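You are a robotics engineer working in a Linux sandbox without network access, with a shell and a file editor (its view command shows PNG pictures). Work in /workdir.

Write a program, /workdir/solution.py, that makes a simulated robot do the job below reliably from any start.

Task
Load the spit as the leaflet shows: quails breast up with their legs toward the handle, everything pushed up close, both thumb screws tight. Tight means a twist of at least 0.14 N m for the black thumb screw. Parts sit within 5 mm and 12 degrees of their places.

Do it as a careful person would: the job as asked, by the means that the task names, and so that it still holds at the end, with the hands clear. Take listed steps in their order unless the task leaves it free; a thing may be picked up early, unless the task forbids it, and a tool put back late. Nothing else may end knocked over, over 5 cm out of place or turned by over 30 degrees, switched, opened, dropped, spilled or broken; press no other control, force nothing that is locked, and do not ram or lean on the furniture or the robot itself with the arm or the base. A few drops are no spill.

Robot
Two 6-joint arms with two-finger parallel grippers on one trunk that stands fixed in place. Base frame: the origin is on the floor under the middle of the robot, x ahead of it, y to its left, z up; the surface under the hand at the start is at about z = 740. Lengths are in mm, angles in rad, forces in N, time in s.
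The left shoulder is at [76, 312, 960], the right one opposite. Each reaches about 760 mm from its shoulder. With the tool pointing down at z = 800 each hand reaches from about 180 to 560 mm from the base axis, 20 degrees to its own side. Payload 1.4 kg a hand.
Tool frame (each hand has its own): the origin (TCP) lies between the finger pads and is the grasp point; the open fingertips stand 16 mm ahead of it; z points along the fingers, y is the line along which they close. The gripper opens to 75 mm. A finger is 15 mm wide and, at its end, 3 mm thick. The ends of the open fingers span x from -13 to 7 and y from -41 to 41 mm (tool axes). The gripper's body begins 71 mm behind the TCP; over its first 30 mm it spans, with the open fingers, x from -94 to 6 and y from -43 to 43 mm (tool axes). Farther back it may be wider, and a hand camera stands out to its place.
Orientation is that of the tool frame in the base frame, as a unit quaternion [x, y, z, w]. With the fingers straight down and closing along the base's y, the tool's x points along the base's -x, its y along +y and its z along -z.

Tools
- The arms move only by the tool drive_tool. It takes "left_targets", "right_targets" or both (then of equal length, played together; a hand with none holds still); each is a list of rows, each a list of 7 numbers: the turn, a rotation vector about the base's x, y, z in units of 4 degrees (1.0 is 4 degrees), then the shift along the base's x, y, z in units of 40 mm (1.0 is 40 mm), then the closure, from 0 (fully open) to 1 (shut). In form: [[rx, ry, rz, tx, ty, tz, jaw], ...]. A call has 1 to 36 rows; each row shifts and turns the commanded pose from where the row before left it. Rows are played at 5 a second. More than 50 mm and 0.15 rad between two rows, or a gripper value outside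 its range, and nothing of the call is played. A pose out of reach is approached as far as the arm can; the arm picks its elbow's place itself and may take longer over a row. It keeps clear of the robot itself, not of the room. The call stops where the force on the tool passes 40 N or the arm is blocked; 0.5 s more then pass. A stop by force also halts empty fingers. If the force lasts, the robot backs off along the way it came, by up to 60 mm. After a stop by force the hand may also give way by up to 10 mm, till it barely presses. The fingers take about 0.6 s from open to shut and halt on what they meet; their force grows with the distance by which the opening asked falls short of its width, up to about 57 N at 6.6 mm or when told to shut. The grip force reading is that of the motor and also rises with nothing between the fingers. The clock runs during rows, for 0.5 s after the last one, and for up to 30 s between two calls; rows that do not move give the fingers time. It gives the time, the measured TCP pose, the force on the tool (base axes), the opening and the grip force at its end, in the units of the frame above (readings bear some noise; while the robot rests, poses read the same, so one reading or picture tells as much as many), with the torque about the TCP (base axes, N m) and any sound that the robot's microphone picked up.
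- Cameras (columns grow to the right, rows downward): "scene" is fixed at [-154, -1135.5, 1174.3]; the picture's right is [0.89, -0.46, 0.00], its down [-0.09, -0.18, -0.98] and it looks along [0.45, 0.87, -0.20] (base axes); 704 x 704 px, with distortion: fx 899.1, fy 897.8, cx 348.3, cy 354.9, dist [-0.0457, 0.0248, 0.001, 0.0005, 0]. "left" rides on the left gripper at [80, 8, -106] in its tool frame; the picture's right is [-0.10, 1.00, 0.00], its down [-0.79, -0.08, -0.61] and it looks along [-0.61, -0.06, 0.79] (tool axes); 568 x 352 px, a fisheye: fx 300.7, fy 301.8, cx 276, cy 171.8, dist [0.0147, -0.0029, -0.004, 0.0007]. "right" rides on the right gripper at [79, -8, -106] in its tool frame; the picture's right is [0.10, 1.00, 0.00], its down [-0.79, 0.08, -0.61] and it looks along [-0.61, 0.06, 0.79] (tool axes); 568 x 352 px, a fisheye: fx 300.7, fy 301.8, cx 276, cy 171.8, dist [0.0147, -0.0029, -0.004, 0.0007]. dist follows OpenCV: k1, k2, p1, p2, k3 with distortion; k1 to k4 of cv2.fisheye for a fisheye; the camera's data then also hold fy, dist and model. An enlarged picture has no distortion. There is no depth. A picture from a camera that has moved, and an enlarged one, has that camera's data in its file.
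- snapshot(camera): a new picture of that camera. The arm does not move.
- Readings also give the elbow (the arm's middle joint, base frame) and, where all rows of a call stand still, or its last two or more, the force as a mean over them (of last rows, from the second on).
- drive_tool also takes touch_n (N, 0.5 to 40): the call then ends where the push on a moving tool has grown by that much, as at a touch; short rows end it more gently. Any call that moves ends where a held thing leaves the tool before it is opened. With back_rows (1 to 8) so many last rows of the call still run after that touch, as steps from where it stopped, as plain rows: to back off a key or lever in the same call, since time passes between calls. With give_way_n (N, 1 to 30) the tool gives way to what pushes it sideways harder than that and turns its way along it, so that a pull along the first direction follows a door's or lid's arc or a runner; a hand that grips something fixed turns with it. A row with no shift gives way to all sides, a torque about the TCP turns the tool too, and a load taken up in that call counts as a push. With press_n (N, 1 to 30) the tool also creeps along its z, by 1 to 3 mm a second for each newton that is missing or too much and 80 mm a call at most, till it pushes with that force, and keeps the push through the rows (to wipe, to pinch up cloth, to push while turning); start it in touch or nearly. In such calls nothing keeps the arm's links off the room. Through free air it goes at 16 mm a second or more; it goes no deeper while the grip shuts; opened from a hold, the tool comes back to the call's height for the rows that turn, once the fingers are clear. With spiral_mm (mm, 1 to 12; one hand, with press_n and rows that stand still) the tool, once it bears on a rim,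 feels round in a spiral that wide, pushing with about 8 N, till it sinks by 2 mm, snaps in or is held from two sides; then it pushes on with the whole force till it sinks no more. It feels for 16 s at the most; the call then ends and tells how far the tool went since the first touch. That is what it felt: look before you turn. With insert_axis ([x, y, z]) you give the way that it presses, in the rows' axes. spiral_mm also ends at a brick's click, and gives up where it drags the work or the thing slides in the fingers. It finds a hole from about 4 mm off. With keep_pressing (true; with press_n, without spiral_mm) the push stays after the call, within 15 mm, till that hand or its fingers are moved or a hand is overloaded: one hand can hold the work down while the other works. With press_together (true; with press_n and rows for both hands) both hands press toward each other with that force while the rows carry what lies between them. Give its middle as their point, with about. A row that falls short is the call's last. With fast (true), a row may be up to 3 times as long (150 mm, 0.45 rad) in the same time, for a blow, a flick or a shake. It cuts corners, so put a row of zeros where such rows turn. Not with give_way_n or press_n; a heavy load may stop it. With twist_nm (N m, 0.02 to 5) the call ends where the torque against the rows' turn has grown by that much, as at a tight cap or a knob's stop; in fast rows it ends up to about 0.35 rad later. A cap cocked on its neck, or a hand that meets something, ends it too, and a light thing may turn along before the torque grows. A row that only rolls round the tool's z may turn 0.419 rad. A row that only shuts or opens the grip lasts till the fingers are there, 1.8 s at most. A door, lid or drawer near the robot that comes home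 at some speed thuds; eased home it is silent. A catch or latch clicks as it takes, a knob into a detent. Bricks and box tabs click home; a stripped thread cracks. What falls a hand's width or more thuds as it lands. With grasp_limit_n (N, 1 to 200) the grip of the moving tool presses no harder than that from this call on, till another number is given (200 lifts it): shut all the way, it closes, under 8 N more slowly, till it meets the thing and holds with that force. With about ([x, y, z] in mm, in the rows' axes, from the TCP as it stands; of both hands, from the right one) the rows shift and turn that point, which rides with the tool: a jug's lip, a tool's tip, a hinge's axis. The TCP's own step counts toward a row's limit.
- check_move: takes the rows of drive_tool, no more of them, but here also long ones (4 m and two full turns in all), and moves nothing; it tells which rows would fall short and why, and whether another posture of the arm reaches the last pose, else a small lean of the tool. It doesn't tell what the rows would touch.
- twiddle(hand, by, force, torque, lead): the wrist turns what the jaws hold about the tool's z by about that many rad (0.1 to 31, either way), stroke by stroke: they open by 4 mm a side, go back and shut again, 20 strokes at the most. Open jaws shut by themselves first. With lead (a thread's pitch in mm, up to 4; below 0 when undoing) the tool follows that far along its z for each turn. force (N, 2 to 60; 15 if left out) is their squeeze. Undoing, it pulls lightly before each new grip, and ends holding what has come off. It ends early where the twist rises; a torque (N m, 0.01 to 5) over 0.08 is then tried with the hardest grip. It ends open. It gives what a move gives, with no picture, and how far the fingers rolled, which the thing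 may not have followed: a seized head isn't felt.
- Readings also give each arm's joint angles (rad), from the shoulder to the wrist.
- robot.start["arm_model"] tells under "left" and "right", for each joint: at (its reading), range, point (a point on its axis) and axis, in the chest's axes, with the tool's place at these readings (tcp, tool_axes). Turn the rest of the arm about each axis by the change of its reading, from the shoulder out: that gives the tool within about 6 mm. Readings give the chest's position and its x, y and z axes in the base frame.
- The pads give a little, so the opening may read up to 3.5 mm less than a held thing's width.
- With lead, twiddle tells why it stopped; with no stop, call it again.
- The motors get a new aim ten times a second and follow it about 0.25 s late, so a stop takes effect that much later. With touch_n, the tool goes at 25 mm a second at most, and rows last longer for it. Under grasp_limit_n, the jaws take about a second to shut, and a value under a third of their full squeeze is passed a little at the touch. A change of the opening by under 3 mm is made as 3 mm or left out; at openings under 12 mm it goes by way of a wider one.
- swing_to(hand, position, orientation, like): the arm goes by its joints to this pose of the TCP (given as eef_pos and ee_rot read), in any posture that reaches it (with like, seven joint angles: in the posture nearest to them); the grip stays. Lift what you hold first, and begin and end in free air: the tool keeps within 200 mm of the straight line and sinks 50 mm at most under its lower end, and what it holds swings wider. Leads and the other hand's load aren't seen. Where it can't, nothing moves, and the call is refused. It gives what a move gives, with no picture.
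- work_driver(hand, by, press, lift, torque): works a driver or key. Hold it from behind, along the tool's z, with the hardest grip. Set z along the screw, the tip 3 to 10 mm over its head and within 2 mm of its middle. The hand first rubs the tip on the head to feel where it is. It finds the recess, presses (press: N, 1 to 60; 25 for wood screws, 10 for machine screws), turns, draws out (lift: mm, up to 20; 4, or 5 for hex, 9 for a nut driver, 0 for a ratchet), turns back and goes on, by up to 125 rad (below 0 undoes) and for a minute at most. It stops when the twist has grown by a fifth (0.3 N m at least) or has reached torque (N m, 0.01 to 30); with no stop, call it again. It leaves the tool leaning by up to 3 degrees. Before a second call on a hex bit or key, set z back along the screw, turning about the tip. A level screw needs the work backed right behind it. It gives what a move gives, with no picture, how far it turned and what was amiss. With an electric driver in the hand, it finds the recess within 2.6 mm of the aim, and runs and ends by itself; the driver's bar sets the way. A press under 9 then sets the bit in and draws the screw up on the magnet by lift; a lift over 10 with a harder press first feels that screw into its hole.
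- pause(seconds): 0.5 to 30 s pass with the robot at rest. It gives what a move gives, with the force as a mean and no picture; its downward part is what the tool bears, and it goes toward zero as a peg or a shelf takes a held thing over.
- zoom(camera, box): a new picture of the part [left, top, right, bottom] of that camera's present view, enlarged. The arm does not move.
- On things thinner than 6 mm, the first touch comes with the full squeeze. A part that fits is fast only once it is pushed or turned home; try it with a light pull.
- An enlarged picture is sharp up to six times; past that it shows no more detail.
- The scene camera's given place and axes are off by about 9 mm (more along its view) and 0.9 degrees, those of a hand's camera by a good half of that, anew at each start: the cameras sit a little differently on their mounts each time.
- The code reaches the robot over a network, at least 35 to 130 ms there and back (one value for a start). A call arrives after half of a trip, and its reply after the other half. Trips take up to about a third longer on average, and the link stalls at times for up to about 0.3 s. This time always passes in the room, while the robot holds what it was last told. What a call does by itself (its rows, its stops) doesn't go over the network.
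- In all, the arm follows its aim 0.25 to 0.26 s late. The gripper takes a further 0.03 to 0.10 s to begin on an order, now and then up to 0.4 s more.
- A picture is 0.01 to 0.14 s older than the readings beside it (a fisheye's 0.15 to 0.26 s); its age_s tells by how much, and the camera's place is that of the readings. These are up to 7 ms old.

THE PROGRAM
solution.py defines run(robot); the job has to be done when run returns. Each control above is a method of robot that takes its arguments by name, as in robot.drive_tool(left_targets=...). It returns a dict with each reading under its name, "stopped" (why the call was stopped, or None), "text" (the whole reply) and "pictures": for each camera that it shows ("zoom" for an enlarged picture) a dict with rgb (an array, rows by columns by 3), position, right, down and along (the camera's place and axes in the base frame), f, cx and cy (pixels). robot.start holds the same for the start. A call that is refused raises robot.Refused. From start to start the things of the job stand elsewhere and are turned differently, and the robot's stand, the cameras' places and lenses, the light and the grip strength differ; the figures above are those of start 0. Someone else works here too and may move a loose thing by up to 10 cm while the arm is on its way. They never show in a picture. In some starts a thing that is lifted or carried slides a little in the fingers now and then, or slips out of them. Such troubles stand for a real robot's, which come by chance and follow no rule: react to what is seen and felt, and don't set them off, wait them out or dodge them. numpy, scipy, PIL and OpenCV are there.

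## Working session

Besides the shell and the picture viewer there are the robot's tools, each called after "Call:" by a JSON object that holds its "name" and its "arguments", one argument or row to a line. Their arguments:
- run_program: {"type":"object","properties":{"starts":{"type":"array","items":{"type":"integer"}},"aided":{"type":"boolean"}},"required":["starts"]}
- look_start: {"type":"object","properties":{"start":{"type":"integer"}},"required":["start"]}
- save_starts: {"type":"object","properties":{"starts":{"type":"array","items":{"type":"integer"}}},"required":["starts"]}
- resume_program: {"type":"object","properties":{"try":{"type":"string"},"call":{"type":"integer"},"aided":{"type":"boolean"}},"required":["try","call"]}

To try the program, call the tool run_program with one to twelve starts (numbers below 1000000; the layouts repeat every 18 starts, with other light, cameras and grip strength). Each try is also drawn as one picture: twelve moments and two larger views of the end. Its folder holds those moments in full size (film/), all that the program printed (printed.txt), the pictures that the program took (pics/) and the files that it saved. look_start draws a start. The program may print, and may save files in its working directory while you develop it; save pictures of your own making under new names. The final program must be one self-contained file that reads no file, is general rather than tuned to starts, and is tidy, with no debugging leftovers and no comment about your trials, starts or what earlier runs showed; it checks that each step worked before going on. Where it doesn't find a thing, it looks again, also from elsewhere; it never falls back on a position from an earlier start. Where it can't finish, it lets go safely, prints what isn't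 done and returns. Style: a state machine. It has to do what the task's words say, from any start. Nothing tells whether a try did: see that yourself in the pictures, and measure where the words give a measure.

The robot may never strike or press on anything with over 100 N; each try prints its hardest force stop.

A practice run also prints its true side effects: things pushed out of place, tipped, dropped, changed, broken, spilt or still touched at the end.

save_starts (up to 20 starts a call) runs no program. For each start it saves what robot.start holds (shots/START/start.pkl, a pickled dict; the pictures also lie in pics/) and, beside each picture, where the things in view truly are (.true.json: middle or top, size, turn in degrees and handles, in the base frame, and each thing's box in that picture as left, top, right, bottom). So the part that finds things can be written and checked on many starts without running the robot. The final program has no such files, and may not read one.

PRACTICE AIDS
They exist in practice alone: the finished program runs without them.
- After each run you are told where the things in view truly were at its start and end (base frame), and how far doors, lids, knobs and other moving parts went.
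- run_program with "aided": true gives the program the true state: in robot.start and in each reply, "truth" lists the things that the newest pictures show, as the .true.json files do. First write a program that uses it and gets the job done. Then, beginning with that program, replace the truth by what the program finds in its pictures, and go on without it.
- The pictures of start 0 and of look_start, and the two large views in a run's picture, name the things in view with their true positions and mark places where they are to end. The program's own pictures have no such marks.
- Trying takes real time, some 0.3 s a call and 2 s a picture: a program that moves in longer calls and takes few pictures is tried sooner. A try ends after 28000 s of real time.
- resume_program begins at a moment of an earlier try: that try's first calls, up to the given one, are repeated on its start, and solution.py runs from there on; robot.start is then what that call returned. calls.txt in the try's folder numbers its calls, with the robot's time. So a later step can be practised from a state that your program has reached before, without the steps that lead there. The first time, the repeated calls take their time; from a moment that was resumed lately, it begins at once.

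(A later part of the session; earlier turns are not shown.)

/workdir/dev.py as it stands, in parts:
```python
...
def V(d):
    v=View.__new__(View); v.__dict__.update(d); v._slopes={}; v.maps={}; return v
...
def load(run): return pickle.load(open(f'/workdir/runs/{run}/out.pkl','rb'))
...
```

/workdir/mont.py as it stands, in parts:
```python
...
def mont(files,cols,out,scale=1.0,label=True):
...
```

```bash
cd /workdir; cat src/c_calib.py src/d_shapes.py
```

```text
# ---------------------------------------------------------------------------
# Self-calibration: bundle adjustment of the hand cameras' pictures
# ---------------------------------------------------------------------------
CALIBRATION_SPREAD = np.r_[deg([1.5, 1.0, 1.0, 3.0, 3.0, 3.0]), deg([0.5, 0.5, 0.5]), 4.0, 4.0, 9.0, 0.3]
POSE_SLACK = np.r_[deg([0.1, 0.1, 0.1]), 0.5, 0.5, 0.5]


def hand_in_picture(views):
    """Mask of the dark hand, which stays put while the rest of the picture changes."""
    brightest = np.percentile([view.rgb.max(2) for view in views], 80, axis=0)
    level = 0.62 * np.median(brightest[:100])
    return cv2.dilate((brightest < level).astype(np.uint8), np.ones((9, 9), np.uint8)) > 0


def feature_tracks(views):
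    """Features matched over the views: for each sighting its view, its track and its ray."""
    sift = cv2.SIFT_create(1200, contrastThreshold=0.012)
    rays, marks = [], []
    for view in views:
        keys, descriptors = sift.detectAndCompute(cv2.cvtColor(view.rgb, cv2.COLOR_RGB2GRAY),
                                                  (~view.blind).astype(np.uint8))
        rays.append(view.local_rays(np.array([key.pt for key in keys]) - 0.25))
        marks.append(np.sqrt(descriptors / descriptors.sum(1, keepdims=True)))
    parent = {}

    def root(key):
        while parent.setdefault(key, key) != key:
            key = parent[key]
        return key

    for i, j in itertools.combinations(range(len(views)), 2):
        likeness = marks[i] @ marks[j].T
        a, b = np.arange(len(likeness)), likeness.argmax(1)
        best, mutual = likeness[a, b], likeness.argmax(0)[b] == a
        likeness[a, b] = 0
        normals = unit(np.cross(rays[i] @ views[i].T[:3, :3].T, views[i].eye - views[j].eye))
        off_plane = np.abs((normals * (rays[j][b] @ views[j].T[:3, :3].T)).sum(1))
        keep = mutual & (1 - best < 0.64 * (1 - likeness.max(1))) & (off_plane < 0.22)
        a, b = a[keep], b[keep]
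        if len(a) < 12:
            continue
        _, good = cv2.findEssentialMat(rays[i][a, :2] / rays[i][a, 2:], rays[j][b, :2] / rays[j][b, 2:],
                                       np.eye(3), cv2.RANSAC, 0.999, 0.004)
        if good is not None and good.sum() >= 12:
            for x, y in zip(a[good.ravel() > 0], b[good.ravel() > 0]):
                parent[root((i, x))] = root((j, y))
    groups = {}
    for key in list(parent):
        groups.setdefault(root(key), []).append(key)
    tracks = [g for g in groups.values() if len(g) >= 3 and len({i for i, _ in g}) == len(g)]
    sightings = [(i, n, rays[i][k]) for n, track in enumerate(tracks) for i, k in track]
    if len(tracks) < 100:
        raise Trouble("too few features to calibrate the arms")
    return tuple(np.array(column) for column in zip(*sightings))


def summed(index, values, count):
    total = np.zeros((count,) + values.shape[1:])
    np.add.at(total, index, values)
    return total


def calibrate(arms, shots):
    """Fits the arms' calibration to shots (arm, motors, play, view) and corrects the views' poses."""
    views = [shot[3] for shot in shots]
    cam, track, rays = feature_tracks(views)
    cams, tracks, size = len(views), track.max() + 1, len(CALIBRATION_SPREAD)

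    def predicted(shot, calibration):
        arm, motors, play, _ = shot
        return forward(arm.joints_for(motors, play, calibration), arm.side) @ arm.mount_for(calibration)

    def sight_lines():
        T = np.array([view.T for view in views])[cam]
        return T[:, :3, 3], np.einsum("nij,nj->ni", T[:, :3, :3], rays)

    eyes, lines = sight_lines()
    across = np.eye(3) - lines[:, :, None] * lines[:, None, :]
    points = np.linalg.solve(summed(track, across, tracks) + 1e-9 * np.eye(3),
                             summed(track, across @ eyes[..., None], tracks))[..., 0]
    for scale in np.repeat([0.06, 0.02, 0.008, 0.003, 0.0015], 4):
        eyes, lines = sight_lines()
        distance = norm(points[track] - eyes)
        toward = (points[track] - eyes) / distance[:, None]
        error = (toward - lines)[..., None]
        weight = (1 / (0.7 * scale * (1 + (norm(error[..., 0]) / scale) ** 2)) ** 2)[:, None, None]
        by_point = (np.eye(3) - toward[:, :, None] * toward[:, None, :]) / distance[:, None, None]
        by_cam = np.concatenate([skew(lines), -by_point], 2)
        point_t, cam_t = weight * by_point.transpose(0, 2, 1), weight * by_cam.transpose(0, 2, 1)
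        point_inverse = np.linalg.inv(summed(track, point_t @ by_point, tracks) + 1e-4 * np.eye(3))
        point_slope = summed(track, point_t @ error, tracks)
        mixed = np.zeros((tracks, cams, 6, 3))
        mixed[track, cam] = cam_t @ by_point
        mixed = mixed.reshape(tracks, cams * 6, 3)
        reduced = mixed @ point_inverse
        cam_matrix = block_diag(*summed(cam, cam_t @ by_cam, cams)) - np.tensordot(reduced, mixed, ([0, 2], [0, 2]))
        cam_slope = summed(cam, cam_t @ error, cams).ravel() - (reduced @ point_slope).sum(0).ravel()

        tie = np.zeros((cams * 6, cams * 6 + size * len(arms)))
        tie[:, :cams * 6] = np.eye(cams * 6)
        gap = np.zeros(cams * 6)
        for i, shot in enumerate(shots):
            T = predicted(shot, shot[0].calibration)
            gap[6 * i:6 * i + 6] = difference(views[i].T, T)
            for k, nudge in enumerate(np.diag(CALIBRATION_SPREAD * 1e-3)):
                change = difference(predicted(shot, shot[0].calibration + nudge), T) / nudge[k]
                tie[6 * i:6 * i + 6, cams * 6 + size * arms.index(shot[0]) + k] = -change
        slack = np.tile(POSE_SLACK, cams)
        tie_weight = 1 / slack ** 2 / (1 + (gap / slack / 3) ** 2)
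        prior = np.tile(CALIBRATION_SPREAD ** -2, len(arms))
        step = -np.linalg.solve(
            block_diag(cam_matrix, np.diag(prior)) + tie.T @ (tie_weight[:, None] * tie),
            np.r_[cam_slope, prior * np.concatenate([arm.calibration for arm in arms])] + tie.T @ (tie_weight * gap))
        points -= (point_inverse @ (point_slope + (step[:cams * 6] @ mixed)[..., None]))[..., 0]
        for view, change in zip(views, step[:cams * 6].reshape(-1, 6)):
            view.T = pose(turn(change[:3]) @ view.T[:3, :3], view.eye + change[3:])
        for arm, change in zip(arms, step[cams * 6:].reshape(-1, size)):
            arm.calibration = arm.calibration + change
    return gap.reshape(-1, 6), np.bincount(cam[norm(error[..., 0]) < 0.004], minlength=cams)


SURVEY_JOINTS = np.array([
    (-0.8, 0.0, 2.1, 0.8, 1.1, 1.7), (-0.35, 0.3, 1.85, 0.3, 1.3, 0.6), (-0.35, 0.55, 1.4, 1.0, 1.05, 0.8),
    (-0.2, 0.6, 1.4, 1.0, 1.0, 1.7), (-0.1, -0.1, 2.15, 0.35, 1.2, 0.5), (-0.2, -0.05, 1.9, 0.8, 1.15, -0.2),
    (0.1, 0.8, 0.9, 1.2, 1.1, -0.5), (-0.4, 0.8, 0.9, 1.4, 1.7, -1.7), (0.0, 0.2, 1.7, 0.7, 1.7, -0.7),
    (0.0, 0.6, 1.4, 1.0, 2.1, -1.7), (0.4, 0.5, 1.5, 0.8, 2.0, -1.4), (0.6, -0.1, 2.1, 1.0, 1.7, -1.4),
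    (0.65, 0.1, 2.0, 0.75, 2.3, -0.2), (0.4, 0.7, 1.1, 1.4, 1.9, -0.3), (0.35, 0.5, 1.1, 1.3, 1.9, 0.9),
    (0.35, -0.3, 2.35, 0.45, 2.1, 0.8), (-0.1, 0.1, 1.7, 1.35, 1.6, 0.1)])


def survey(arms):
    """Both hands look over the table from many postures; returns the shots."""
    shots = [(arm, arm.motors, arm.play, arm.snapshot()) for arm in arms]
    for q in SURVEY_JOINTS:
        paths = {arm: arm.joint_path(q, 1.25) for arm in arms}
        drive({arm: arm.rows_to(arm.aims_along(path + path[-1:]), itertools.repeat(FULL_OPENING))
               for arm, path in paths.items()})
        shots += [(arm, arm.motors, arm.play, arm.snapshot()) for arm in arms]
    for arm in arms:
        views = [shot[3] for shot in shots if shot[0] is arm]
        blind = hand_in_picture(views)
        for view in views:
            view.blind = blind
    return shots


# ---------------------------------------------------------------------------
# Shapes: stacks of convex slices, used for seeing things and for keeping clear of them
# ---------------------------------------------------------------------------
def square(x, half_y, half_z, y=0.0, z=0.0):
    """A rectangular ring across the x axis."""
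    return np.array([(x, y + a * half_y, z + b * half_z) for a, b in ((1, 1), (-1, 1), (-1, -1), (1, -1))], float)


def lathe(profile, sides=20, y=0.0):
    """Rings round the x axis from pairs of place and radius."""
    angles = (np.arange(sides) + 0.5) * 2 * np.pi / sides
    return np.array([np.c_[np.full(sides, x), y + r * np.cos(angles), r * np.sin(angles)] for x, r in profile])


def upright(rings):
    """Rings round the x axis, stood up so that they run round the z axis."""
    return np.asarray(rings)[..., [1, 2, 0]]


def block(low, high):
    middle, half = (np.array(high) + low) / 2, (np.array(high) - low) / 2
    return np.array([square(x, half[1], half[2], middle[1], middle[2]) for x in (low[0], high[0])])


class Shape:
    """Solids, each a stack of rings, and marks, each a ring on a face with that face's normal."""

    def __init__(self, solids, marks=(), spacing=2.5):
        self.slices, self.pieces, edges = [], [], []
        for rings in map(np.asarray, solids):
            middles = rings.mean(1)
            along = unit(np.cross(rings[0, 1] - rings[0, 0], rings[0, 2] - rings[0, 1]))
            along *= np.sign(along @ (middles[-1] - middles[0]))
            ahead = np.roll(rings, -1, 1)
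            faces = unit(np.cross(ahead[1:] - rings[:-1], rings[1:] - ahead[:-1]))
            faces *= np.sign(((rings[1:] - middles[1:, None]) * faces).sum(-1))[..., None]
            caps = np.tile(along, (1, rings.shape[1], 1))
            layers = np.concatenate([-caps, faces, caps])
            edges += zip(*(a.reshape(-1, 3) for a in (rings, ahead, layers[:-1], layers[1:])))
            edges += zip(*(a.reshape(-1, 3) for a in (rings[:-1], rings[1:], faces, np.roll(faces, 1, 1))))
            for k, sides in enumerate(faces):
                normals = np.r_[sides, [-along, along]]
                self.pieces.append(rings[k:k + 2].reshape(-1, 3))
                self.slices.append((normals, (normals * np.r_[rings[k], middles[k:k + 2]]).sum(1)))
        for ring, normal in marks:
            edges += [(a, b, normal, normal) for a, b in zip(ring, np.roll(ring, -1, 0))]
        start, end, one, other = (np.array(column, float) for column in zip(*edges))
        counts = np.ceil(norm(end - start) / spacing).astype(int)
        index = np.repeat(np.arange(len(counts)), counts)
        shares = np.concatenate([(np.arange(n) + 0.5) / n for n in counts])
        self.points = start[index] + (end - start)[index] * shares[:, None]
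        self.tangents, self.faces = unit(end - start)[index], np.array([one[index], other[index]])
        bend = self.faces.prod(0).sum(1)
        self.sharp = (bend < 0.8) | (bend > 0.99999)
        self.corners = np.unique(np.r_[start, end], axis=0)
        self.hull = np.r_[self.corners, self.points[self.sharp]]
        self.low, self.high = self.corners.min(0), self.corners.max(0)

    def clearance(self, points, enough):
        """About how far the nearest point lies outside the shape, if that is less than enough."""
        near = points[((points > self.low - enough) & (points < self.high + enough)).all(1)]
        if not len(near):
            return enough
        return min(enough, *((near @ normals.T - levels).max(1).min() for normals, levels in self.slices))

    def hides(self, points, eye, grow=-0.3):
        """Which points lie behind the shape, as seen from eye."""
        hidden = np.zeros(len(points), bool)
        for normals, levels in self.slices:
            outside, rate = points @ normals.T - levels - grow, (eye - points) @ normals.T
            crossing = -outside / np.where(np.abs(rate) < 1e-9, 1e-9, rate)
            hidden |= np.where(rate < 0, crossing, 0).max(1, initial=0) < np.where(rate >= 0, crossing, 1).min(1)
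        return hidden

    def outline(self, T, eye):
        """Indices of the edge points that show from eye when the shape stands at T."""
        eye = apply(inverse(T), eye)
        front = (self.faces * (eye - self.points)).sum(-1) > 0
        index = np.flatnonzero((front[0] != front[1]) | (self.sharp & front[0]))
        return index[~self.hides(self.points[index], eye)]


def tine(start, end, y):
    return lathe([(start, 1.5), (end - np.sign(end) * 7, 1.5), (end, 0.5)], 8, y)


def hole_rims(half_length, half):
    return [(square(half_length, half, half), EX), (square(-half_length, half, half), -EX)]


def finger(side):
    return Shape([upright([square(z, (6.5 - back) / 2, thick / 2, (6.5 + back) / 2, side * thick / 2)
                           for z, back, thick in ((16, -5, 3), (-11, -32, 8), (-33, -65, 15), (-44, -94, 21),
                                                  (-75, -94, 24))])], spacing=5)


# Parts: x runs along the hole (for a screw: toward its tip) and z is up.
BEARING = Shape([lathe([(-12, 15), (-6.5, 15), (-4.5, 11.5), (4.5, 11.5), (6.5, 15), (12, 15)], 24)], hole_rims(12, 6.5))
END_FORK = Shape([block((-11, -14, -11), (11, 14, 11)), upright(lathe([(11, 7), (21, 7)])),
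                  tine(11, 46, 10.5), tine(11, 46, -10.5)],
                 hole_rims(11, 7) + [(upright(lathe([(21, 3.25)], 10))[0], EZ)])
DOUBLE_FORK = Shape([block((-7, -14, -11), (7, 14, 11))] +
                    [tine(7 * way, 42 * way, y) for way in (1, -1) for y in (10.5, -10.5)], hole_rims(7, 7))
SCREW = Shape([lathe([(-7, 12.3), (7, 12.3)], 24), lathe([(7, 5.5), (25, 5.5)], 16), lathe([(25, 2.5), (34, 2.5)], 10)])
HANDLE = Shape([lathe([(-50, 14.4), (-34, 14.4)], 8), lathe([(-34, 14.1), (45, 14.1), (50, 11)], 8)],
               [(square(-50, 6.5, 6.5), -EX)], spacing=4)
QUAIL = Shape([lathe([(-47, 15), (-35, 27), (25, 28), (47, 16)], 10)], spacing=6)

# Furniture. The stand's origin is the middle of its collar's face; x runs along the rod.
ROD_HEIGHT, ROD_LENGTH, POINT_LENGTH = 80.0, 448.0, 15.0
STAND = Shape([lathe([(-12, 12), (0, 12)]), block((-72, -21, -71), (-12, 21, 20)), block((-91, -49, -80), (7, 49, -71)),
               upright(lathe([(34, 19), (46, 19)], 8)) - [42, 0, 0], block((-95, -4, -4), (-72, 4, 4))], spacing=5)
ROD = Shape([[square(0, 4, 4), square(ROD_LENGTH - POINT_LENGTH, 4, 4), square(ROD_LENGTH, 1, 1)]], spacing=4)
ROD_END = Shape([[square(-60, 4, 4), square(-POINT_LENGTH, 4, 4), square(0, 1, 1)]], spacing=2)
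HOLDER = Shape([block((-55, -25, -9), (55, 25, 9))], spacing=6)
TRAY = Shape([block((-200, -57.5, -7), (200, 57.5, -3))] +
             [block((-200, y - 2, -3), (200, y + 2, 7)) for y in (-55.5, 55.5)] +
             [block((x - 2, -57.5, -3), (x + 2, 57.5, 7)) for x in (-198, 198)], spacing=10)
LEAFLET = Shape([[np.array([(x, -96, -132), (x, 96, -132), (x, 96, 132), (x, 40, 132)], float) for x in (-210, 210)]],
                spacing=15)

# The robot: its base in the base frame, its hand in the tool frame.
ROBOT_BASE = Shape([block((-200, -465, 600), (160, 465, 862)), block((-200, -70, 862), (60, 70, 1400))] +
                   [block((-10, y - 65, 862), (125, y + 65, 1000)) for y in (-300, 300)], spacing=25)
FINGERS = {1: finger(1), -1: finger(-1)}
PALM = Shape([block((-94, -43, -101), (7, 43, -71)), upright(lathe([(-200, 32), (-101, 32)], 8)) - [44, 0, 0],
              block((-20, -12, -122), (75, 12, -108)), block((66, -24, -130), (102, 24, -94))], spacing=10)
```

```bash
cd /workdir; cat src/e_fit.py src/f_world.py; cat exp_common.py exp3.py; cat dev.py
```

```text
# ---------------------------------------------------------------------------
# Fitting shapes to the edges in pictures
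# ---------------------------------------------------------------------------
def sample(image, pixels):
    flat = np.asarray(pixels, np.float32).reshape(-1, pixels.shape[-2], 2)
    return cv2.remap(image, flat, None, cv2.INTER_LINEAR, borderMode=cv2.BORDER_REPLICATE).reshape(
        pixels.shape[:-1] + image.shape[2:])


def edges_in_view(shape, T, view):
    """The visible edge points: places, pixels and the edges' normals in the picture."""
    index = shape.outline(T, view.eye)
    points = apply(T, shape.points[index])
    pixels = view.project(points)
    along = view.project(points + 0.5 * shape.tangents[index] @ T[:3, :3].T) - pixels
    keep = view.shows(pixels, 4) & (norm(along) > 0.12 * view.scale(T[:3, 3]))
    return points[keep], pixels[keep], unit(along[keep])[:, ::-1] * [1, -1]


def edge_offsets(view, pixels, normals, span):
    """For each pixel, how far along its normal the likeliest edge lies, and how clear that edge is."""
    blur = max(0.9, span / 7)
    steps = np.arange(-np.ceil(span / blur * 1.5), np.ceil(span / blur * 1.5) + 1) * blur / 1.5
    slopes = sample(view.slopes(blur), pixels[:, None] + steps[:, None] * normals[:, None]).reshape(
        len(pixels), len(steps), 2, 3)
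    across = norm(np.einsum("nskc,nk->nsc", slopes, normals))
    aslant = norm(np.einsum("nskc,nk->nsc", slopes, normals[:, ::-1] * [1, -1]))
    strength = np.maximum(across - 1.5 * aslant, 0)
    before, here, after = across[:, :-2], across[:, 1:-1], across[:, 2:]
    clear = (strength ** 2 / (strength ** 2 + FAINT_EDGE ** 2))[:, 1:-1] * ((here > before) & (here >= after))
    best = (clear * (strength[:, 1:-1] + 1e-6) ** 0.25 * np.exp(-(steps[1:-1] / span) ** 2 * 1.5)).argmax(1)
    before, here, after, clear = (a[np.arange(len(best)), best] for a in (before, here, after, clear))
    finer = np.clip((after - before) / np.maximum(4 * here - 2 * before - 2 * after, 1e-9), -0.5, 0.5)
    return steps[best + 1] + finer * blur / 1.5, clear


FAINT_EDGE = 0.012


def fit(shape, T, views, spread, spans=(3, 2.5, 1.8, 1.2, 0.8), view_slack=0.9):
    """Pose near T at which the shape's edges match the views, and the share of its edges that were found.

    spread is how far the pose may stray: turns about and shifts along the shape's axes."""
    first = T
    shifts = np.zeros((len(views), 2))
    found = 0.0
    for span in spans:
        size = 6 + shifts.size
        weights = np.r_[np.asarray(spread, float) ** -2, np.full(shifts.size, view_slack ** -2)]
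        matrix = np.diag(weights)
        slope = -weights * np.r_[difference(inverse(first) @ T, np.eye(4)), shifts.ravel()]
        lines = []
        for i, view in enumerate(views):
            points, pixels, normals = edges_in_view(shape, T, view)
            if len(points) < 8:
                continue
            scale = view.scale(T[:3, 3])
            offsets, clear = edge_offsets(view, pixels + shifts[i] * scale, normals, max(span * scale, 2.0))
            moved = np.stack([((view.project(points + axis) - pixels) * normals).sum(1) for axis in T[:3, :3].T], 1)
            rows = np.zeros((len(points), size))
            rows[:, :3], rows[:, 3:6] = np.cross(apply(inverse(T), points), moved) / scale, moved / scale
            rows[:, 6 + 2 * i:8 + 2 * i] = normals
            lines.append(np.c_[rows, offsets / scale, clear, np.full(len(points), max(0.35 * span, 0.8 / scale))])
        if not lines:
            return T, 0.0
        lines = np.concatenate(lines)
        rows, offsets, clear, noise = lines[:, :size], *lines[:, size:].T
        step = np.zeros(size)
        for _ in range(4):
            agree = clear / (1 + ((offsets - rows @ step) / noise) ** 2) ** 2
            weighted = rows.T * agree / (3 * noise) ** 2
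            step = np.linalg.solve(matrix + weighted @ rows, slope + weighted @ offsets)
        T = T @ pose(turn(step[:3]), step[3:6])
        shifts += step[6:].reshape(-1, 2)
        found = np.mean(clear * (np.abs(offsets - rows @ step) < 1.5 * noise))
    return T, found


def edge_maps(view, shrink):
    """For eight edge directions, how near each pixel of the shrunk picture is to such an edge, less the clutter."""
    if shrink not in view.maps:
        slopes = view.slopes(0.8 * shrink)[::shrink, ::shrink].reshape(*view.blind[::shrink, ::shrink].shape, 2, 3)
        channel = (slopes ** 2).sum(2).argmax(2)
        slope = np.take_along_axis(slopes, channel[..., None, None], 3)[..., 0]
        strength, way = norm(slope), unit(slope)
        grid = np.stack(np.meshgrid(*map(np.arange, strength.shape[::-1])), -1)
        crest = (strength >= sample(strength, grid + way)) & (strength >= sample(strength, grid - way))
        faint = max(FAINT_EDGE * 1.3, 3.5 * np.median(strength))
        clear = (crest & ~view.blind[::shrink, ::shrink]) * strength ** 2 / (strength ** 2 + faint ** 2)
        maps = []
        for angle in np.arange(8) * np.pi / 8:
            near = (clear * np.abs(way @ [np.cos(angle), np.sin(angle)]) ** 14).astype(np.float32)
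            near = cv2.GaussianBlur(cv2.dilate(near, np.ones((3, 3), np.uint8)), (0, 0), 0.8)
            maps.append(np.pad(near - 0.7 * cv2.blur(near, (31, 31)), 1))
        view.maps[shrink] = np.array(maps)
    return view.maps[shrink]


def grid(reach, step=2.0):
    """Shifts that fill a box with the given half sizes."""
    axes = [np.arange(-(r // step), r // step + 1) * step for r in reach]
    return np.stack(np.meshgrid(*axes), -1).reshape(-1, 3)


def match(shape, T, shifts, views):
    """How well the shape's edges match the views at T, for each of the shifts."""
    total, weight = np.zeros(len(shifts)), 1e-9
    for view in views:
        _, pixels, normals = edges_in_view(shape, T, view)
        if len(pixels) < 8:
            continue
        every = len(pixels) // 90 + 1
        shrink = max(1, int(view.scale(T[:3, 3]) / 1.2))
        maps = edge_maps(view, shrink)
        moves = np.rint((view.project(T[:3, 3] + shifts) - view.project(T[:3, 3])) / shrink).clip(-999, 999).astype(int)
        _, first, back = np.unique(moves @ [1, 2048], return_index=True, return_inverse=True)
        spots = np.rint(pixels[::every] / shrink).astype(int) + 1
        bins = np.rint(np.arctan2(normals[::every, 1], normals[::every, 0]) * 8 / np.pi).astype(int) % 8
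        scores = maps[bins[:, None], (spots[:, 1:] + moves[first, 1]).clip(0, maps.shape[1] - 1),
                      (spots[:, :1] + moves[first, 0]).clip(0, maps.shape[2] - 1)]
        total += scores.mean(0)[back] * len(pixels)
        weight += len(pixels)
    return total / weight


def search(shape, guesses, shifts, views, spread, best_of=3):
    """The best fit among the guesses, each tried with all the shifts."""
    tried = []
    for T in guesses:
        scores = match(shape, T, shifts, views)
        tried.append((scores.max(), shifted(T, shifts[scores.argmax()])))
    tried.sort(key=lambda entry: -entry[0])
    return max((fit(shape, T, views, spread) for _, T in tried[:best_of]), key=lambda result: result[1])

# ---------------------------------------------------------------------------
# The room as far as it is known, and moves that keep clear of it
# ---------------------------------------------------------------------------
class Thing:
    def __init__(self, name, shape, T):
        self.name, self.shape = name, shape
        self.put(T)

    def put(self, T):
        self.T = T
        corners = apply(T, self.shape.corners)
        self.low, self.high = corners.min(0), corners.max(0)

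    @property
    def place(self):
        return self.T[:3, 3]

    def gap(self, other, enough):
        if (self.low > other.high + enough).any() or (other.low > self.high + enough).any():
            return enough
        T = inverse(self.T) @ other.T
        return min(self.shape.clearance(apply(T, other.shape.hull), enough),
                   other.shape.clearance(apply(inverse(T), self.shape.hull), enough))


def hand_at(T, opening):
    return [Thing("finger", FINGERS[side], T @ pose(None, EY * side * opening / 2)) for side in (1, -1)] + [
        Thing("palm", PALM, T)]


PARKED = np.array([-0.95, -0.1, 1.85, 1.3, 1.57, -0.5])
READY = np.array([-0.1, -0.05, 1.75, 1.2, 1.57, 0.0])
ROOMY = 14.0


class World:
    def __init__(self):
        self.things = [Thing("robot", ROBOT_BASE, np.eye(4))]
        self.table = 740.0

    def gap(self, pieces, skip=(), enough=ROOMY):
        """The least distance from the pieces to the table and to the things that are not skipped."""
        least = min(enough, *(piece.low[2] - self.table for piece in pieces))
        for thing in self.things:
            if thing not in skip:
                for piece in pieces:
                    least = min(least, piece.gap(thing, max(least, 0.0)))
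        return least

    def arm_gap(self, arm, q, enough=ROOMY):
        T = forward(q, arm.side)
        pieces, skip = hand_at(T, arm.width), ()
        if arm.held:
            thing, grasp = arm.held
            pieces, skip = pieces + [Thing(thing.name, thing.shape, T @ inverse(grasp))], (thing,)
        return self.gap(pieces, skip, enough)

    def route(self, arm, goal):
        """Joint postures that lead to the goal with room to spare."""
        ends = [arm.q, goal]
        stops = ends + [READY]
        for q in ends:
            T = forward(q, arm.side)
            inward = unit((shoulder(arm.side) - T[:3, 3]) * [1, 1, 0])
            for shift in (-50 * T[:3, 2], 50 * EZ + 15 * inward, 120 * EZ + 50 * inward, 30 * EZ + 90 * inward):
                stops.append(arm.reach(shifted(T, shift)))
        stops = [q for q in stops if q is not None]
        room = [min(ROOMY, self.arm_gap(arm, q)) for q in stops]
        usable = [k for k in range(2, len(stops)) if room[k] > min(room[:2]) - 1]

        def length(a, b):
            return norm((stops[a] - stops[b]) * [500, 500, 400, 250, 200, 110])

        @functools.cache
        def clear(a, b):
            way = length(a, b)
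            for share in np.linspace(0, 1, int(way / 22) + 3)[1:-1]:
                needed = min(ROOMY, room[a] + 0.08 * way * share, room[b] + 0.08 * way * (1 - share)) - 1
                if self.arm_gap(arm, stops[a] + (stops[b] - stops[a]) * share) < needed:
                    return False
            return True

        ways = [(0, *via, 1) for count in range(4) for via in itertools.permutations(usable, count)]
        for way in sorted(ways, key=lambda way: sum(60 + length(a, b) for a, b in zip(way, way[1:]))):
            if all(clear(a, b) for a, b in zip(way, way[1:])):
                return [stops[k] for k in way]
        raise Trouble("no clear way for the %s arm" % arm.name)

    def travel(self, arm, goal):
        for _ in range(3):
            stops = self.route(arm, goal)
            arm.follow([q for a, b in zip(stops, stops[1:]) for q in arm.joint_path(b, start=a)])
            if arm.in_step:
                return
            arm.regain_aim()
        raise Trouble("the %s arm does not get to where it is sent" % arm.name)

    def hidden(self, point, eye, target):
        return any(thing.shape.hides(apply(inverse(thing.T), point[None]), apply(inverse(thing.T), eye), 3)[0]
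                   for thing in self.things if thing not in target)

    def viewpoint(self, arm, point, target=(), unlike=(), distance=190.0):
        """A posture in which the hand's camera sees a point, from another side than along the lines in unlike."""
        options = []
        for roll, tilt, toward, far in itertools.product(np.arange(-2.4, 2.5, 0.4), (0.0, 0.3, 0.6),
                                                         np.arange(6) * np.pi / 3, (1.0, 1.35, 1.8)):
            if tilt == 0 and toward > 0:
                continue
            R = turn(tilt * np.array([np.cos(toward), np.sin(toward), 0])) @ turn(roll * EZ) @ np.diag([-1.0, 1, -1])
            line = R @ arm.mount[:3, :3] @ unit([0, -0.27, 1])
            eye = point - line * distance * far
            q = arm.reach(pose(R, eye - R @ arm.mount[:3, 3]), 0.1)
            if q is not None:
                alike = max([line @ other for other in unlike], default=0)
                options.append((0.25 * norm(q - arm.q) + 1.2 * far + 6 * max(alike - 0.7, 0) + max(line[2] + 0.75, 0) * 4,
                                q, eye))
        for _, q, eye in sorted(options, key=lambda option: option[0]):
            if self.arm_gap(arm, q, 22) >= 22 and not self.hidden(point, eye, target):
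                return q
        raise Trouble("the %s hand finds no place to look from" % arm.name)

    def look(self, arm, point, size, count, target=(), views=()):
        """Enlarged views of a point from several sides."""
        views = list(views)
        for _ in range(count):
            self.travel(arm, self.viewpoint(arm, point, target, [unit(point - view.eye) for view in views]))
            views.append(arm.zoom(point, size))
        return views

import pickle,time,os,sys
np.set_printoptions(precision=1,suppress=True,linewidth=220)
def vdump(v): return {k:x for k,x in v.__dict__.items() if k not in('_slopes','maps')}
def flat(p,yaw): return pose(turn([0,0,yaw]),p)
def show(T): return '%s x%s z%s'%(T[:3,3],np.round(T[:3,0]*57.3,1),np.round(T[:3,2]*57.3,1))
def pic(name,v,items=()):
    im=v.rgb[...,::-1].copy()
    for shape,T in items:
        for a in edges_in_view(shape,T,v)[1]: cv2.circle(im,tuple(int(x) for x in a*8),8,(0,0,255),-1,cv2.LINE_AA,3)
    cv2.imwrite(name+'.png',im)
def keep(name,arms,**k):
    rb=arms[0].robot
    for a in arms: a.robot=None
    pickle.dump(dict(arms=arms,**k),open(name,'wb'))
    for a in arms: a.robot=rb
def run(robot):
    L,R=arms=[Arm(robot,'left',1),Arm(robot,'right',-1)]
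    shots=survey(arms); calibrate(arms,shots)
    seen={}
    for t in robot.start['truth']+robot.pause(seconds=.5)['truth']: seen[(t['name'],tuple(t['centre']))]=t
    W=World(); views=[s[3] for s in shots]
    tr=lambda n:[t for t in seen.values() if n in t['name']]
    b=tr('bearing')[0]; P=np.array(b['centre']); off=np.zeros(3)
    T,f=max([fit(BEARING,flat(P+[dx,0,-5],deg(b['yaw'])),views[::2],[.03,.03,.1,10,10,10],spans=(8,5,3,2,1.5)) for dx in (-12,0,12)],key=lambda r:r[1])
    off=T[:3,3]-P; print('offset',off,f); W.table=740+off[2]
    def add(name,shape,t,yaw=0,loc=(0,0,0)):
        th=Thing(name,shape,flat(np.array(t['centre'])+off,deg(t['yaw']+yaw))@pose(None,loc)); W.things.append(th); return th
    add('bearing',BEARING,b)
    for t in tr('end fork'): add('end',END_FORK,t,0,(-17.5,0,-5))
    for t in tr('double'): add('double',DOUBLE_FORK,t)
    for t in tr('raw quail'): add('quail',QUAIL,t)
    for t in tr('handle'): add('handle',HANDLE,t)
    for t in tr('black'): add('screw',Shape([block((-35,-35,-12),(35,35,13))],spacing=8),t)
    add('tray',TRAY,tr('tray')[0]); h=add('holder',HOLDER,tr('holder')[0])
    if tr('leaflet'): add('leaflet',LEAFLET,tr('leaflet')[0])
    else: W.things.append(Thing('leaflet',LEAFLET,flat([760,0,873],deg(-90))))
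    S=flat(h.place+[191,-72,71],deg(-90)); W.things+=[Thing('stand',STAND,S),Thing('rod',ROD,S)]
    print([t.name for t in W.things])
    get=lambda n:[t for t in W.things if t.name==n]
    out=dict(close=[],truth=list(seen.values()),off=off,things=[(t.name,t.T) for t in W.things])
    W.travel(L,PARKED)
    def rec(arm,name,P,size,n,target):
        try:
            for v in W.look(arm,P,size,n,target): out['close'].append((name,P,vdump(v)))
        except Trouble as e: print(name,e)
    rec(R,'tip',apply(S,[430,0,0]),90,4,get('rod'))
    rec(R,'handle',get('handle')[0].place,130,4,get('handle'))
    rec(R,'quail',get('quail')[1].place,125,12,get('quail')[1:2]+get('tray'))
    W.travel(R,PARKED)
    rec(L,'double',get('double')[0].place,105,4,get('double')[:1])
    rec(L,'stand',S[:3,3],150,4,get('rod')+get('stand'))
    pickle.dump(out,open('out.pkl','wb'))
import os; os.environ.setdefault('OMP_NUM_THREADS','1')
from lib import *
import pickle,mont,sys,time
np.set_printoptions(precision=1,suppress=True,linewidth=220)
def V(d):
    v=View.__new__(View); v.__dict__.update(d); v._slopes={}; v.maps={}; return v
def tri(eyes,rays):
    A=np.eye(3)-rays[:,:,None]*rays[:,None,:]
    p=np.linalg.solve(A.sum(0),(A@eyes[...,None]).sum(0))[:,0]
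    return p,norm((A@(p-eyes)[...,None])[...,0])
def load(run): return pickle.load(open(f'/workdir/runs/{run}/out.pkl','rb'))
def ip(u): return tuple(int(round(x)) for x in u)
class Fake: pass
def arms_of(D):
    rb=Fake(); rb.start=D['start']; arms=[Arm(rb,'left',1),Arm(rb,'right',-1)]
    for a in arms: a.calibration=D['cal'][a.name]
    return arms
def draw(v,items,scale=1):
    im=cv2.resize(v.rgb[...,::-1],None,fx=scale,fy=scale,interpolation=cv2.INTER_CUBIC)
    for shape,T in items:
        p,u,n=edges_in_view(shape,T,v)
        for a in u: cv2.circle(im,ip((a+.5)*scale*8-4),8,(0,0,255),-1,cv2.LINE_AA,3)
    return im
def flat(p,yaw): return pose(turn([0,0,yaw]),p)
def yawof(T): return np.degrees(np.arctan2(T[1,0],T[0,0]))
def fit_each(shape,T,vs,spread):
    """fit per view shifts by moving each camera sideways"""
    out=[]
    for v in vs:
        Ti,f=fit(shape,T,[v],[1e-3]*3+[6,6,6],spans=(6,6,4,2.5,1.5,1,.8),view_slack=.01)
        d=Ti[:3,3]-T[:3,3]; ray=unit(T[:3,3]-v.eye); out.append(((d-ray*(d@ray)),d@ray,f))
    return out
def edge_score(shape,T,vs):
    tot=0;n=0
    for v in vs:
        Ti,_=fit(shape,T,[v],[.01]*3+[2,2,2],spans=(1.5,.8,.6),view_slack=.01)
        p,u,nn=edges_in_view(shape,Ti,v); s=v.scale(T[:3,3]); o,c=edge_offsets(v,u,nn,1.0*s)
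        tot+=(c*np.exp(-(o/s/.35)**2)).sum(); n+=len(o)
    return tot/n
def tune(make,p,sets,step=.5,rounds=2):
    p=dict(p); sc=lambda p:np.mean([edge_score(make(**p),T,vs) for T,vs in sets]); best=sc(p)
    for r in range(rounds):
        for k in p:
            for s in (step,-step):
                while True:
                    q=dict(p); q[k]+=s; v=sc(q)
                    if v<=best: break
                    p,best=q,v
        print(round(best,3),p,flush=True); step/=2
    return p
```

View /workdir/start0/pics/000_scene.png

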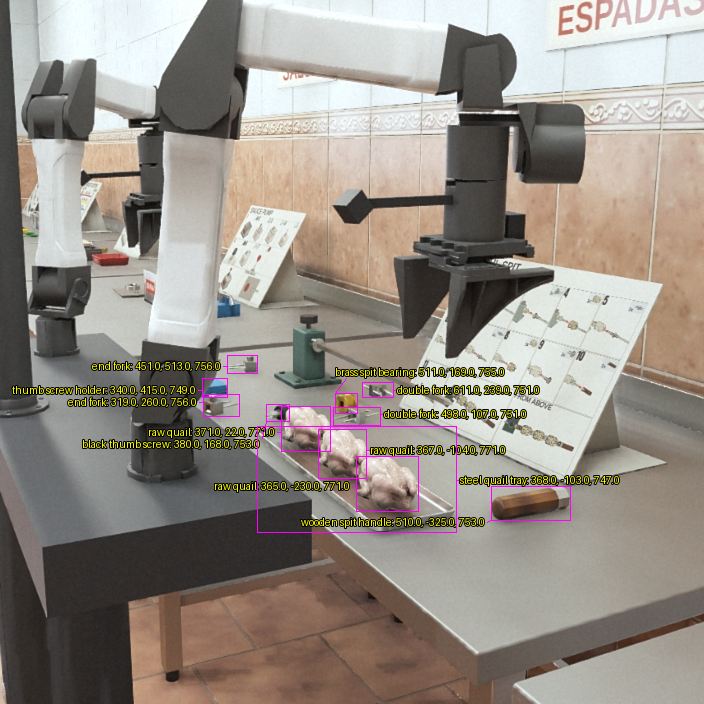

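```bash
cd /workdir; ls v | head -100; ls runs; ls runs/011_start8 runs/011_start8/pics | head -80; cat shots/0/*.true.json | head -c 5000; cat mont.py
```

```text
a.png
a.txt
b.png
b.txt
m1.png
m2.png
z1.png
z2.png
002_start1
003_start7
004_start7
005_start13
005_start25
005_start3
005_start7
006_start1
006_start6
006_start7
006_start8
007_start6
007_start7
007_start8
008_start7
009_start7
010_start7
011_start6
011_start8
012_start13
012_start3
012_start6
012_start8
runs/011_start8:
calls.txt
film
film.png
out.pkl
pics
printed.txt
solution.py

runs/011_start8/pics:
000_left.json
000_left.png
000_right.json
000_right.png
000_scene.json
000_scene.png
001_left.json
001_left.png
002_right.json
002_right.png
005_left.json
005_left.png
006_right.json
006_right.png
008_left.json
008_left.png
009_right.json
009_right.png
012_left.json
012_left.png
013_right.json
013_right.png
015_left.json
015_left.png
016_right.json
016_right.png
019_left.json
019_left.png
020_right.json
020_right.png
022_left.json
022_left.png
023_right.json
023_right.png
026_left.json
026_left.png
027_right.json
027_right.png
029_left.json
029_left.png
030_right.json
030_right.png
033_left.json
033_left.png
034_right.json
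034_right.png
036_left.json
036_left.png
037_right.json
037_right.png
040_left.json
040_left.png
041_right.json
041_right.png
043_left.json
043_left.png
044_right.json
044_right.png
047_left.json
047_left.png
048_right.json
048_right.png
050_left.json
050_left.png
051_right.json
051_right.png
054_left.json
054_left.png
055_right.json
055_right.png
import sys,cv2,numpy as np
def mont(files,cols,out,scale=1.0,label=True):
    ims=[cv2.imread(f) if isinstance(f,str) else f for f in files]
    ims=[cv2.resize(i,None,fx=scale,fy=scale,interpolation=cv2.INTER_AREA if scale<1 else cv2.INTER_CUBIC) for i in ims]
    h=max(i.shape[0] for i in ims);w=max(i.shape[1] for i in ims)
    rows=(len(ims)+cols-1)//cols
    M=np.zeros((rows*h,cols*w,3),np.uint8)
    for k,i in enumerate(ims):
        r,c=divmod(k,cols)
        M[r*h:r*h+i.shape[0],c*w:c*w+i.shape[1]]=i
        if label and isinstance(files[k],str):
            t='/'.join(files[k].split('/')[-3::2])
            cv2.putText(M,t,(c*w+4,r*h+14),0,0.45,(0,0,0),3);cv2.putText(M,t,(c*w+4,r*h+14),0,0.45,(0,255,255),1)
    cv2.imwrite(out,M)
if __name__=='__main__':
    mont(sys.argv[4:],int(sys.argv[2]),sys.argv[1],float(sys.argv[3]))cat: 'shots/0/*.true.json': No such file or directory
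```

```bash
cd /workdir; ls shots/0 shots/0/*; cat > t18.py <<'E'
from dev import *
D=load('011_start8')
ims=[V(d).rgb[...,::-1] for n,P,d in D['close'] if n=='quail']
print(ims[0].shape)
mont.mont(ims,4,'v/a.png',0.6)
for t in D['truth']: print(t)
E
python3 t18.py
```

```text
shots/0/start.pkl

shots/0:
pics
start.pkl

shots/0/pics:
000_left.json
000_left.png
000_left.true.json
000_right.json
000_right.png
000_right.true.json
000_scene.json
000_scene.png
000_scene.true.json
(568, 568, 3)
{'name': 'brass spit bearing', 'centre': [452.0, 221.0, 755.0], 'size': [24.0, 30.0, 30.0], 'yaw': -68.0, 'tilt': 0, 'foot_top_z': [740.0, 770.0]}
{'name': 'end fork', 'centre': [330.0, 175.0, 756.0], 'size': [57.0, 28.0, 32.0], 'yaw': -19.0, 'tilt': 0, 'foot_top_z': [740.0, 772.0]}
{'name': 'raw quail', 'centre': [350.0, -38.0, 771.0], 'size': [94.0, 58.0, 54.0], 'yaw': -81.0, 'tilt': 0, 'foot_top_z': [744.0, 798.0]}
{'name': 'double fork', 'centre': [463.0, 439.0, 751.0], 'size': [84.0, 28.0, 22.0], 'yaw': -178.0, 'tilt': 1, 'foot_top_z': [739.0, 763.0]}
{'name': 'raw quail', 'centre': [359.0, -164.0, 771.0], 'size': [94.0, 58.0, 54.0], 'yaw': -90.0, 'tilt': 0, 'foot_top_z': [744.0, 798.0]}
{'name': 'double fork', 'centre': [534.0, 233.0, 751.0], 'size': [84.0, 28.0, 22.0], 'yaw': -103.0, 'tilt': 0, 'foot_top_z': [740.0, 762.0]}
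{'name': 'raw quail', 'centre': [369.0, -289.0, 771.0], 'size': [94.0, 58.0, 54.0], 'yaw': -82.0, 'tilt': 0, 'foot_top_z': [744.0, 798.0]}
{'name': 'end fork', 'centre': [464.0, 106.0, 756.0], 'size': [57.0, 28.0, 32.0], 'yaw': -149.0, 'tilt': 0, 'foot_top_z': [740.0, 772.0]}
{'name': 'wooden spit handle', 'centre': [518.0, -45.0, 753.0], 'size': [100.0, 27.0, 27.0], 'yaw': 45.0, 'tilt': 0, 'foot_top_z': [740.0, 767.0]}
{'name': 'black thumb screw', 'centre': [392.0, 358.0, 753.0], 'size': [25.0, 25.0, 41.0], 'yaw': -89.0, 'tilt': 90, 'foot_top_z': [736.0, 769.0]}
{'name': 'black thumb screw', 'centre': [425.0, 310.0, 753.0], 'size': [25.0, 25.0, 41.0], 'yaw': 173.0, 'tilt': 90, 'foot_top_z': [735.0, 770.0]}
{'name': 'steel quail tray', 'centre': [359.0, -163.0, 747.0], 'size': [400.0, 115.0, 14.0], 'yaw': -85.0, 'tilt': 0, 'foot_top_z': [740.0, 754.0]}
{'name': 'thumb screw holder', 'centre': [340.0, 415.0, 749.0], 'size': [110.0, 50.0, 18.0], 'yaw': -90.0, 'tilt': 0, 'foot_top_z': [740.0, 758.0]}
```

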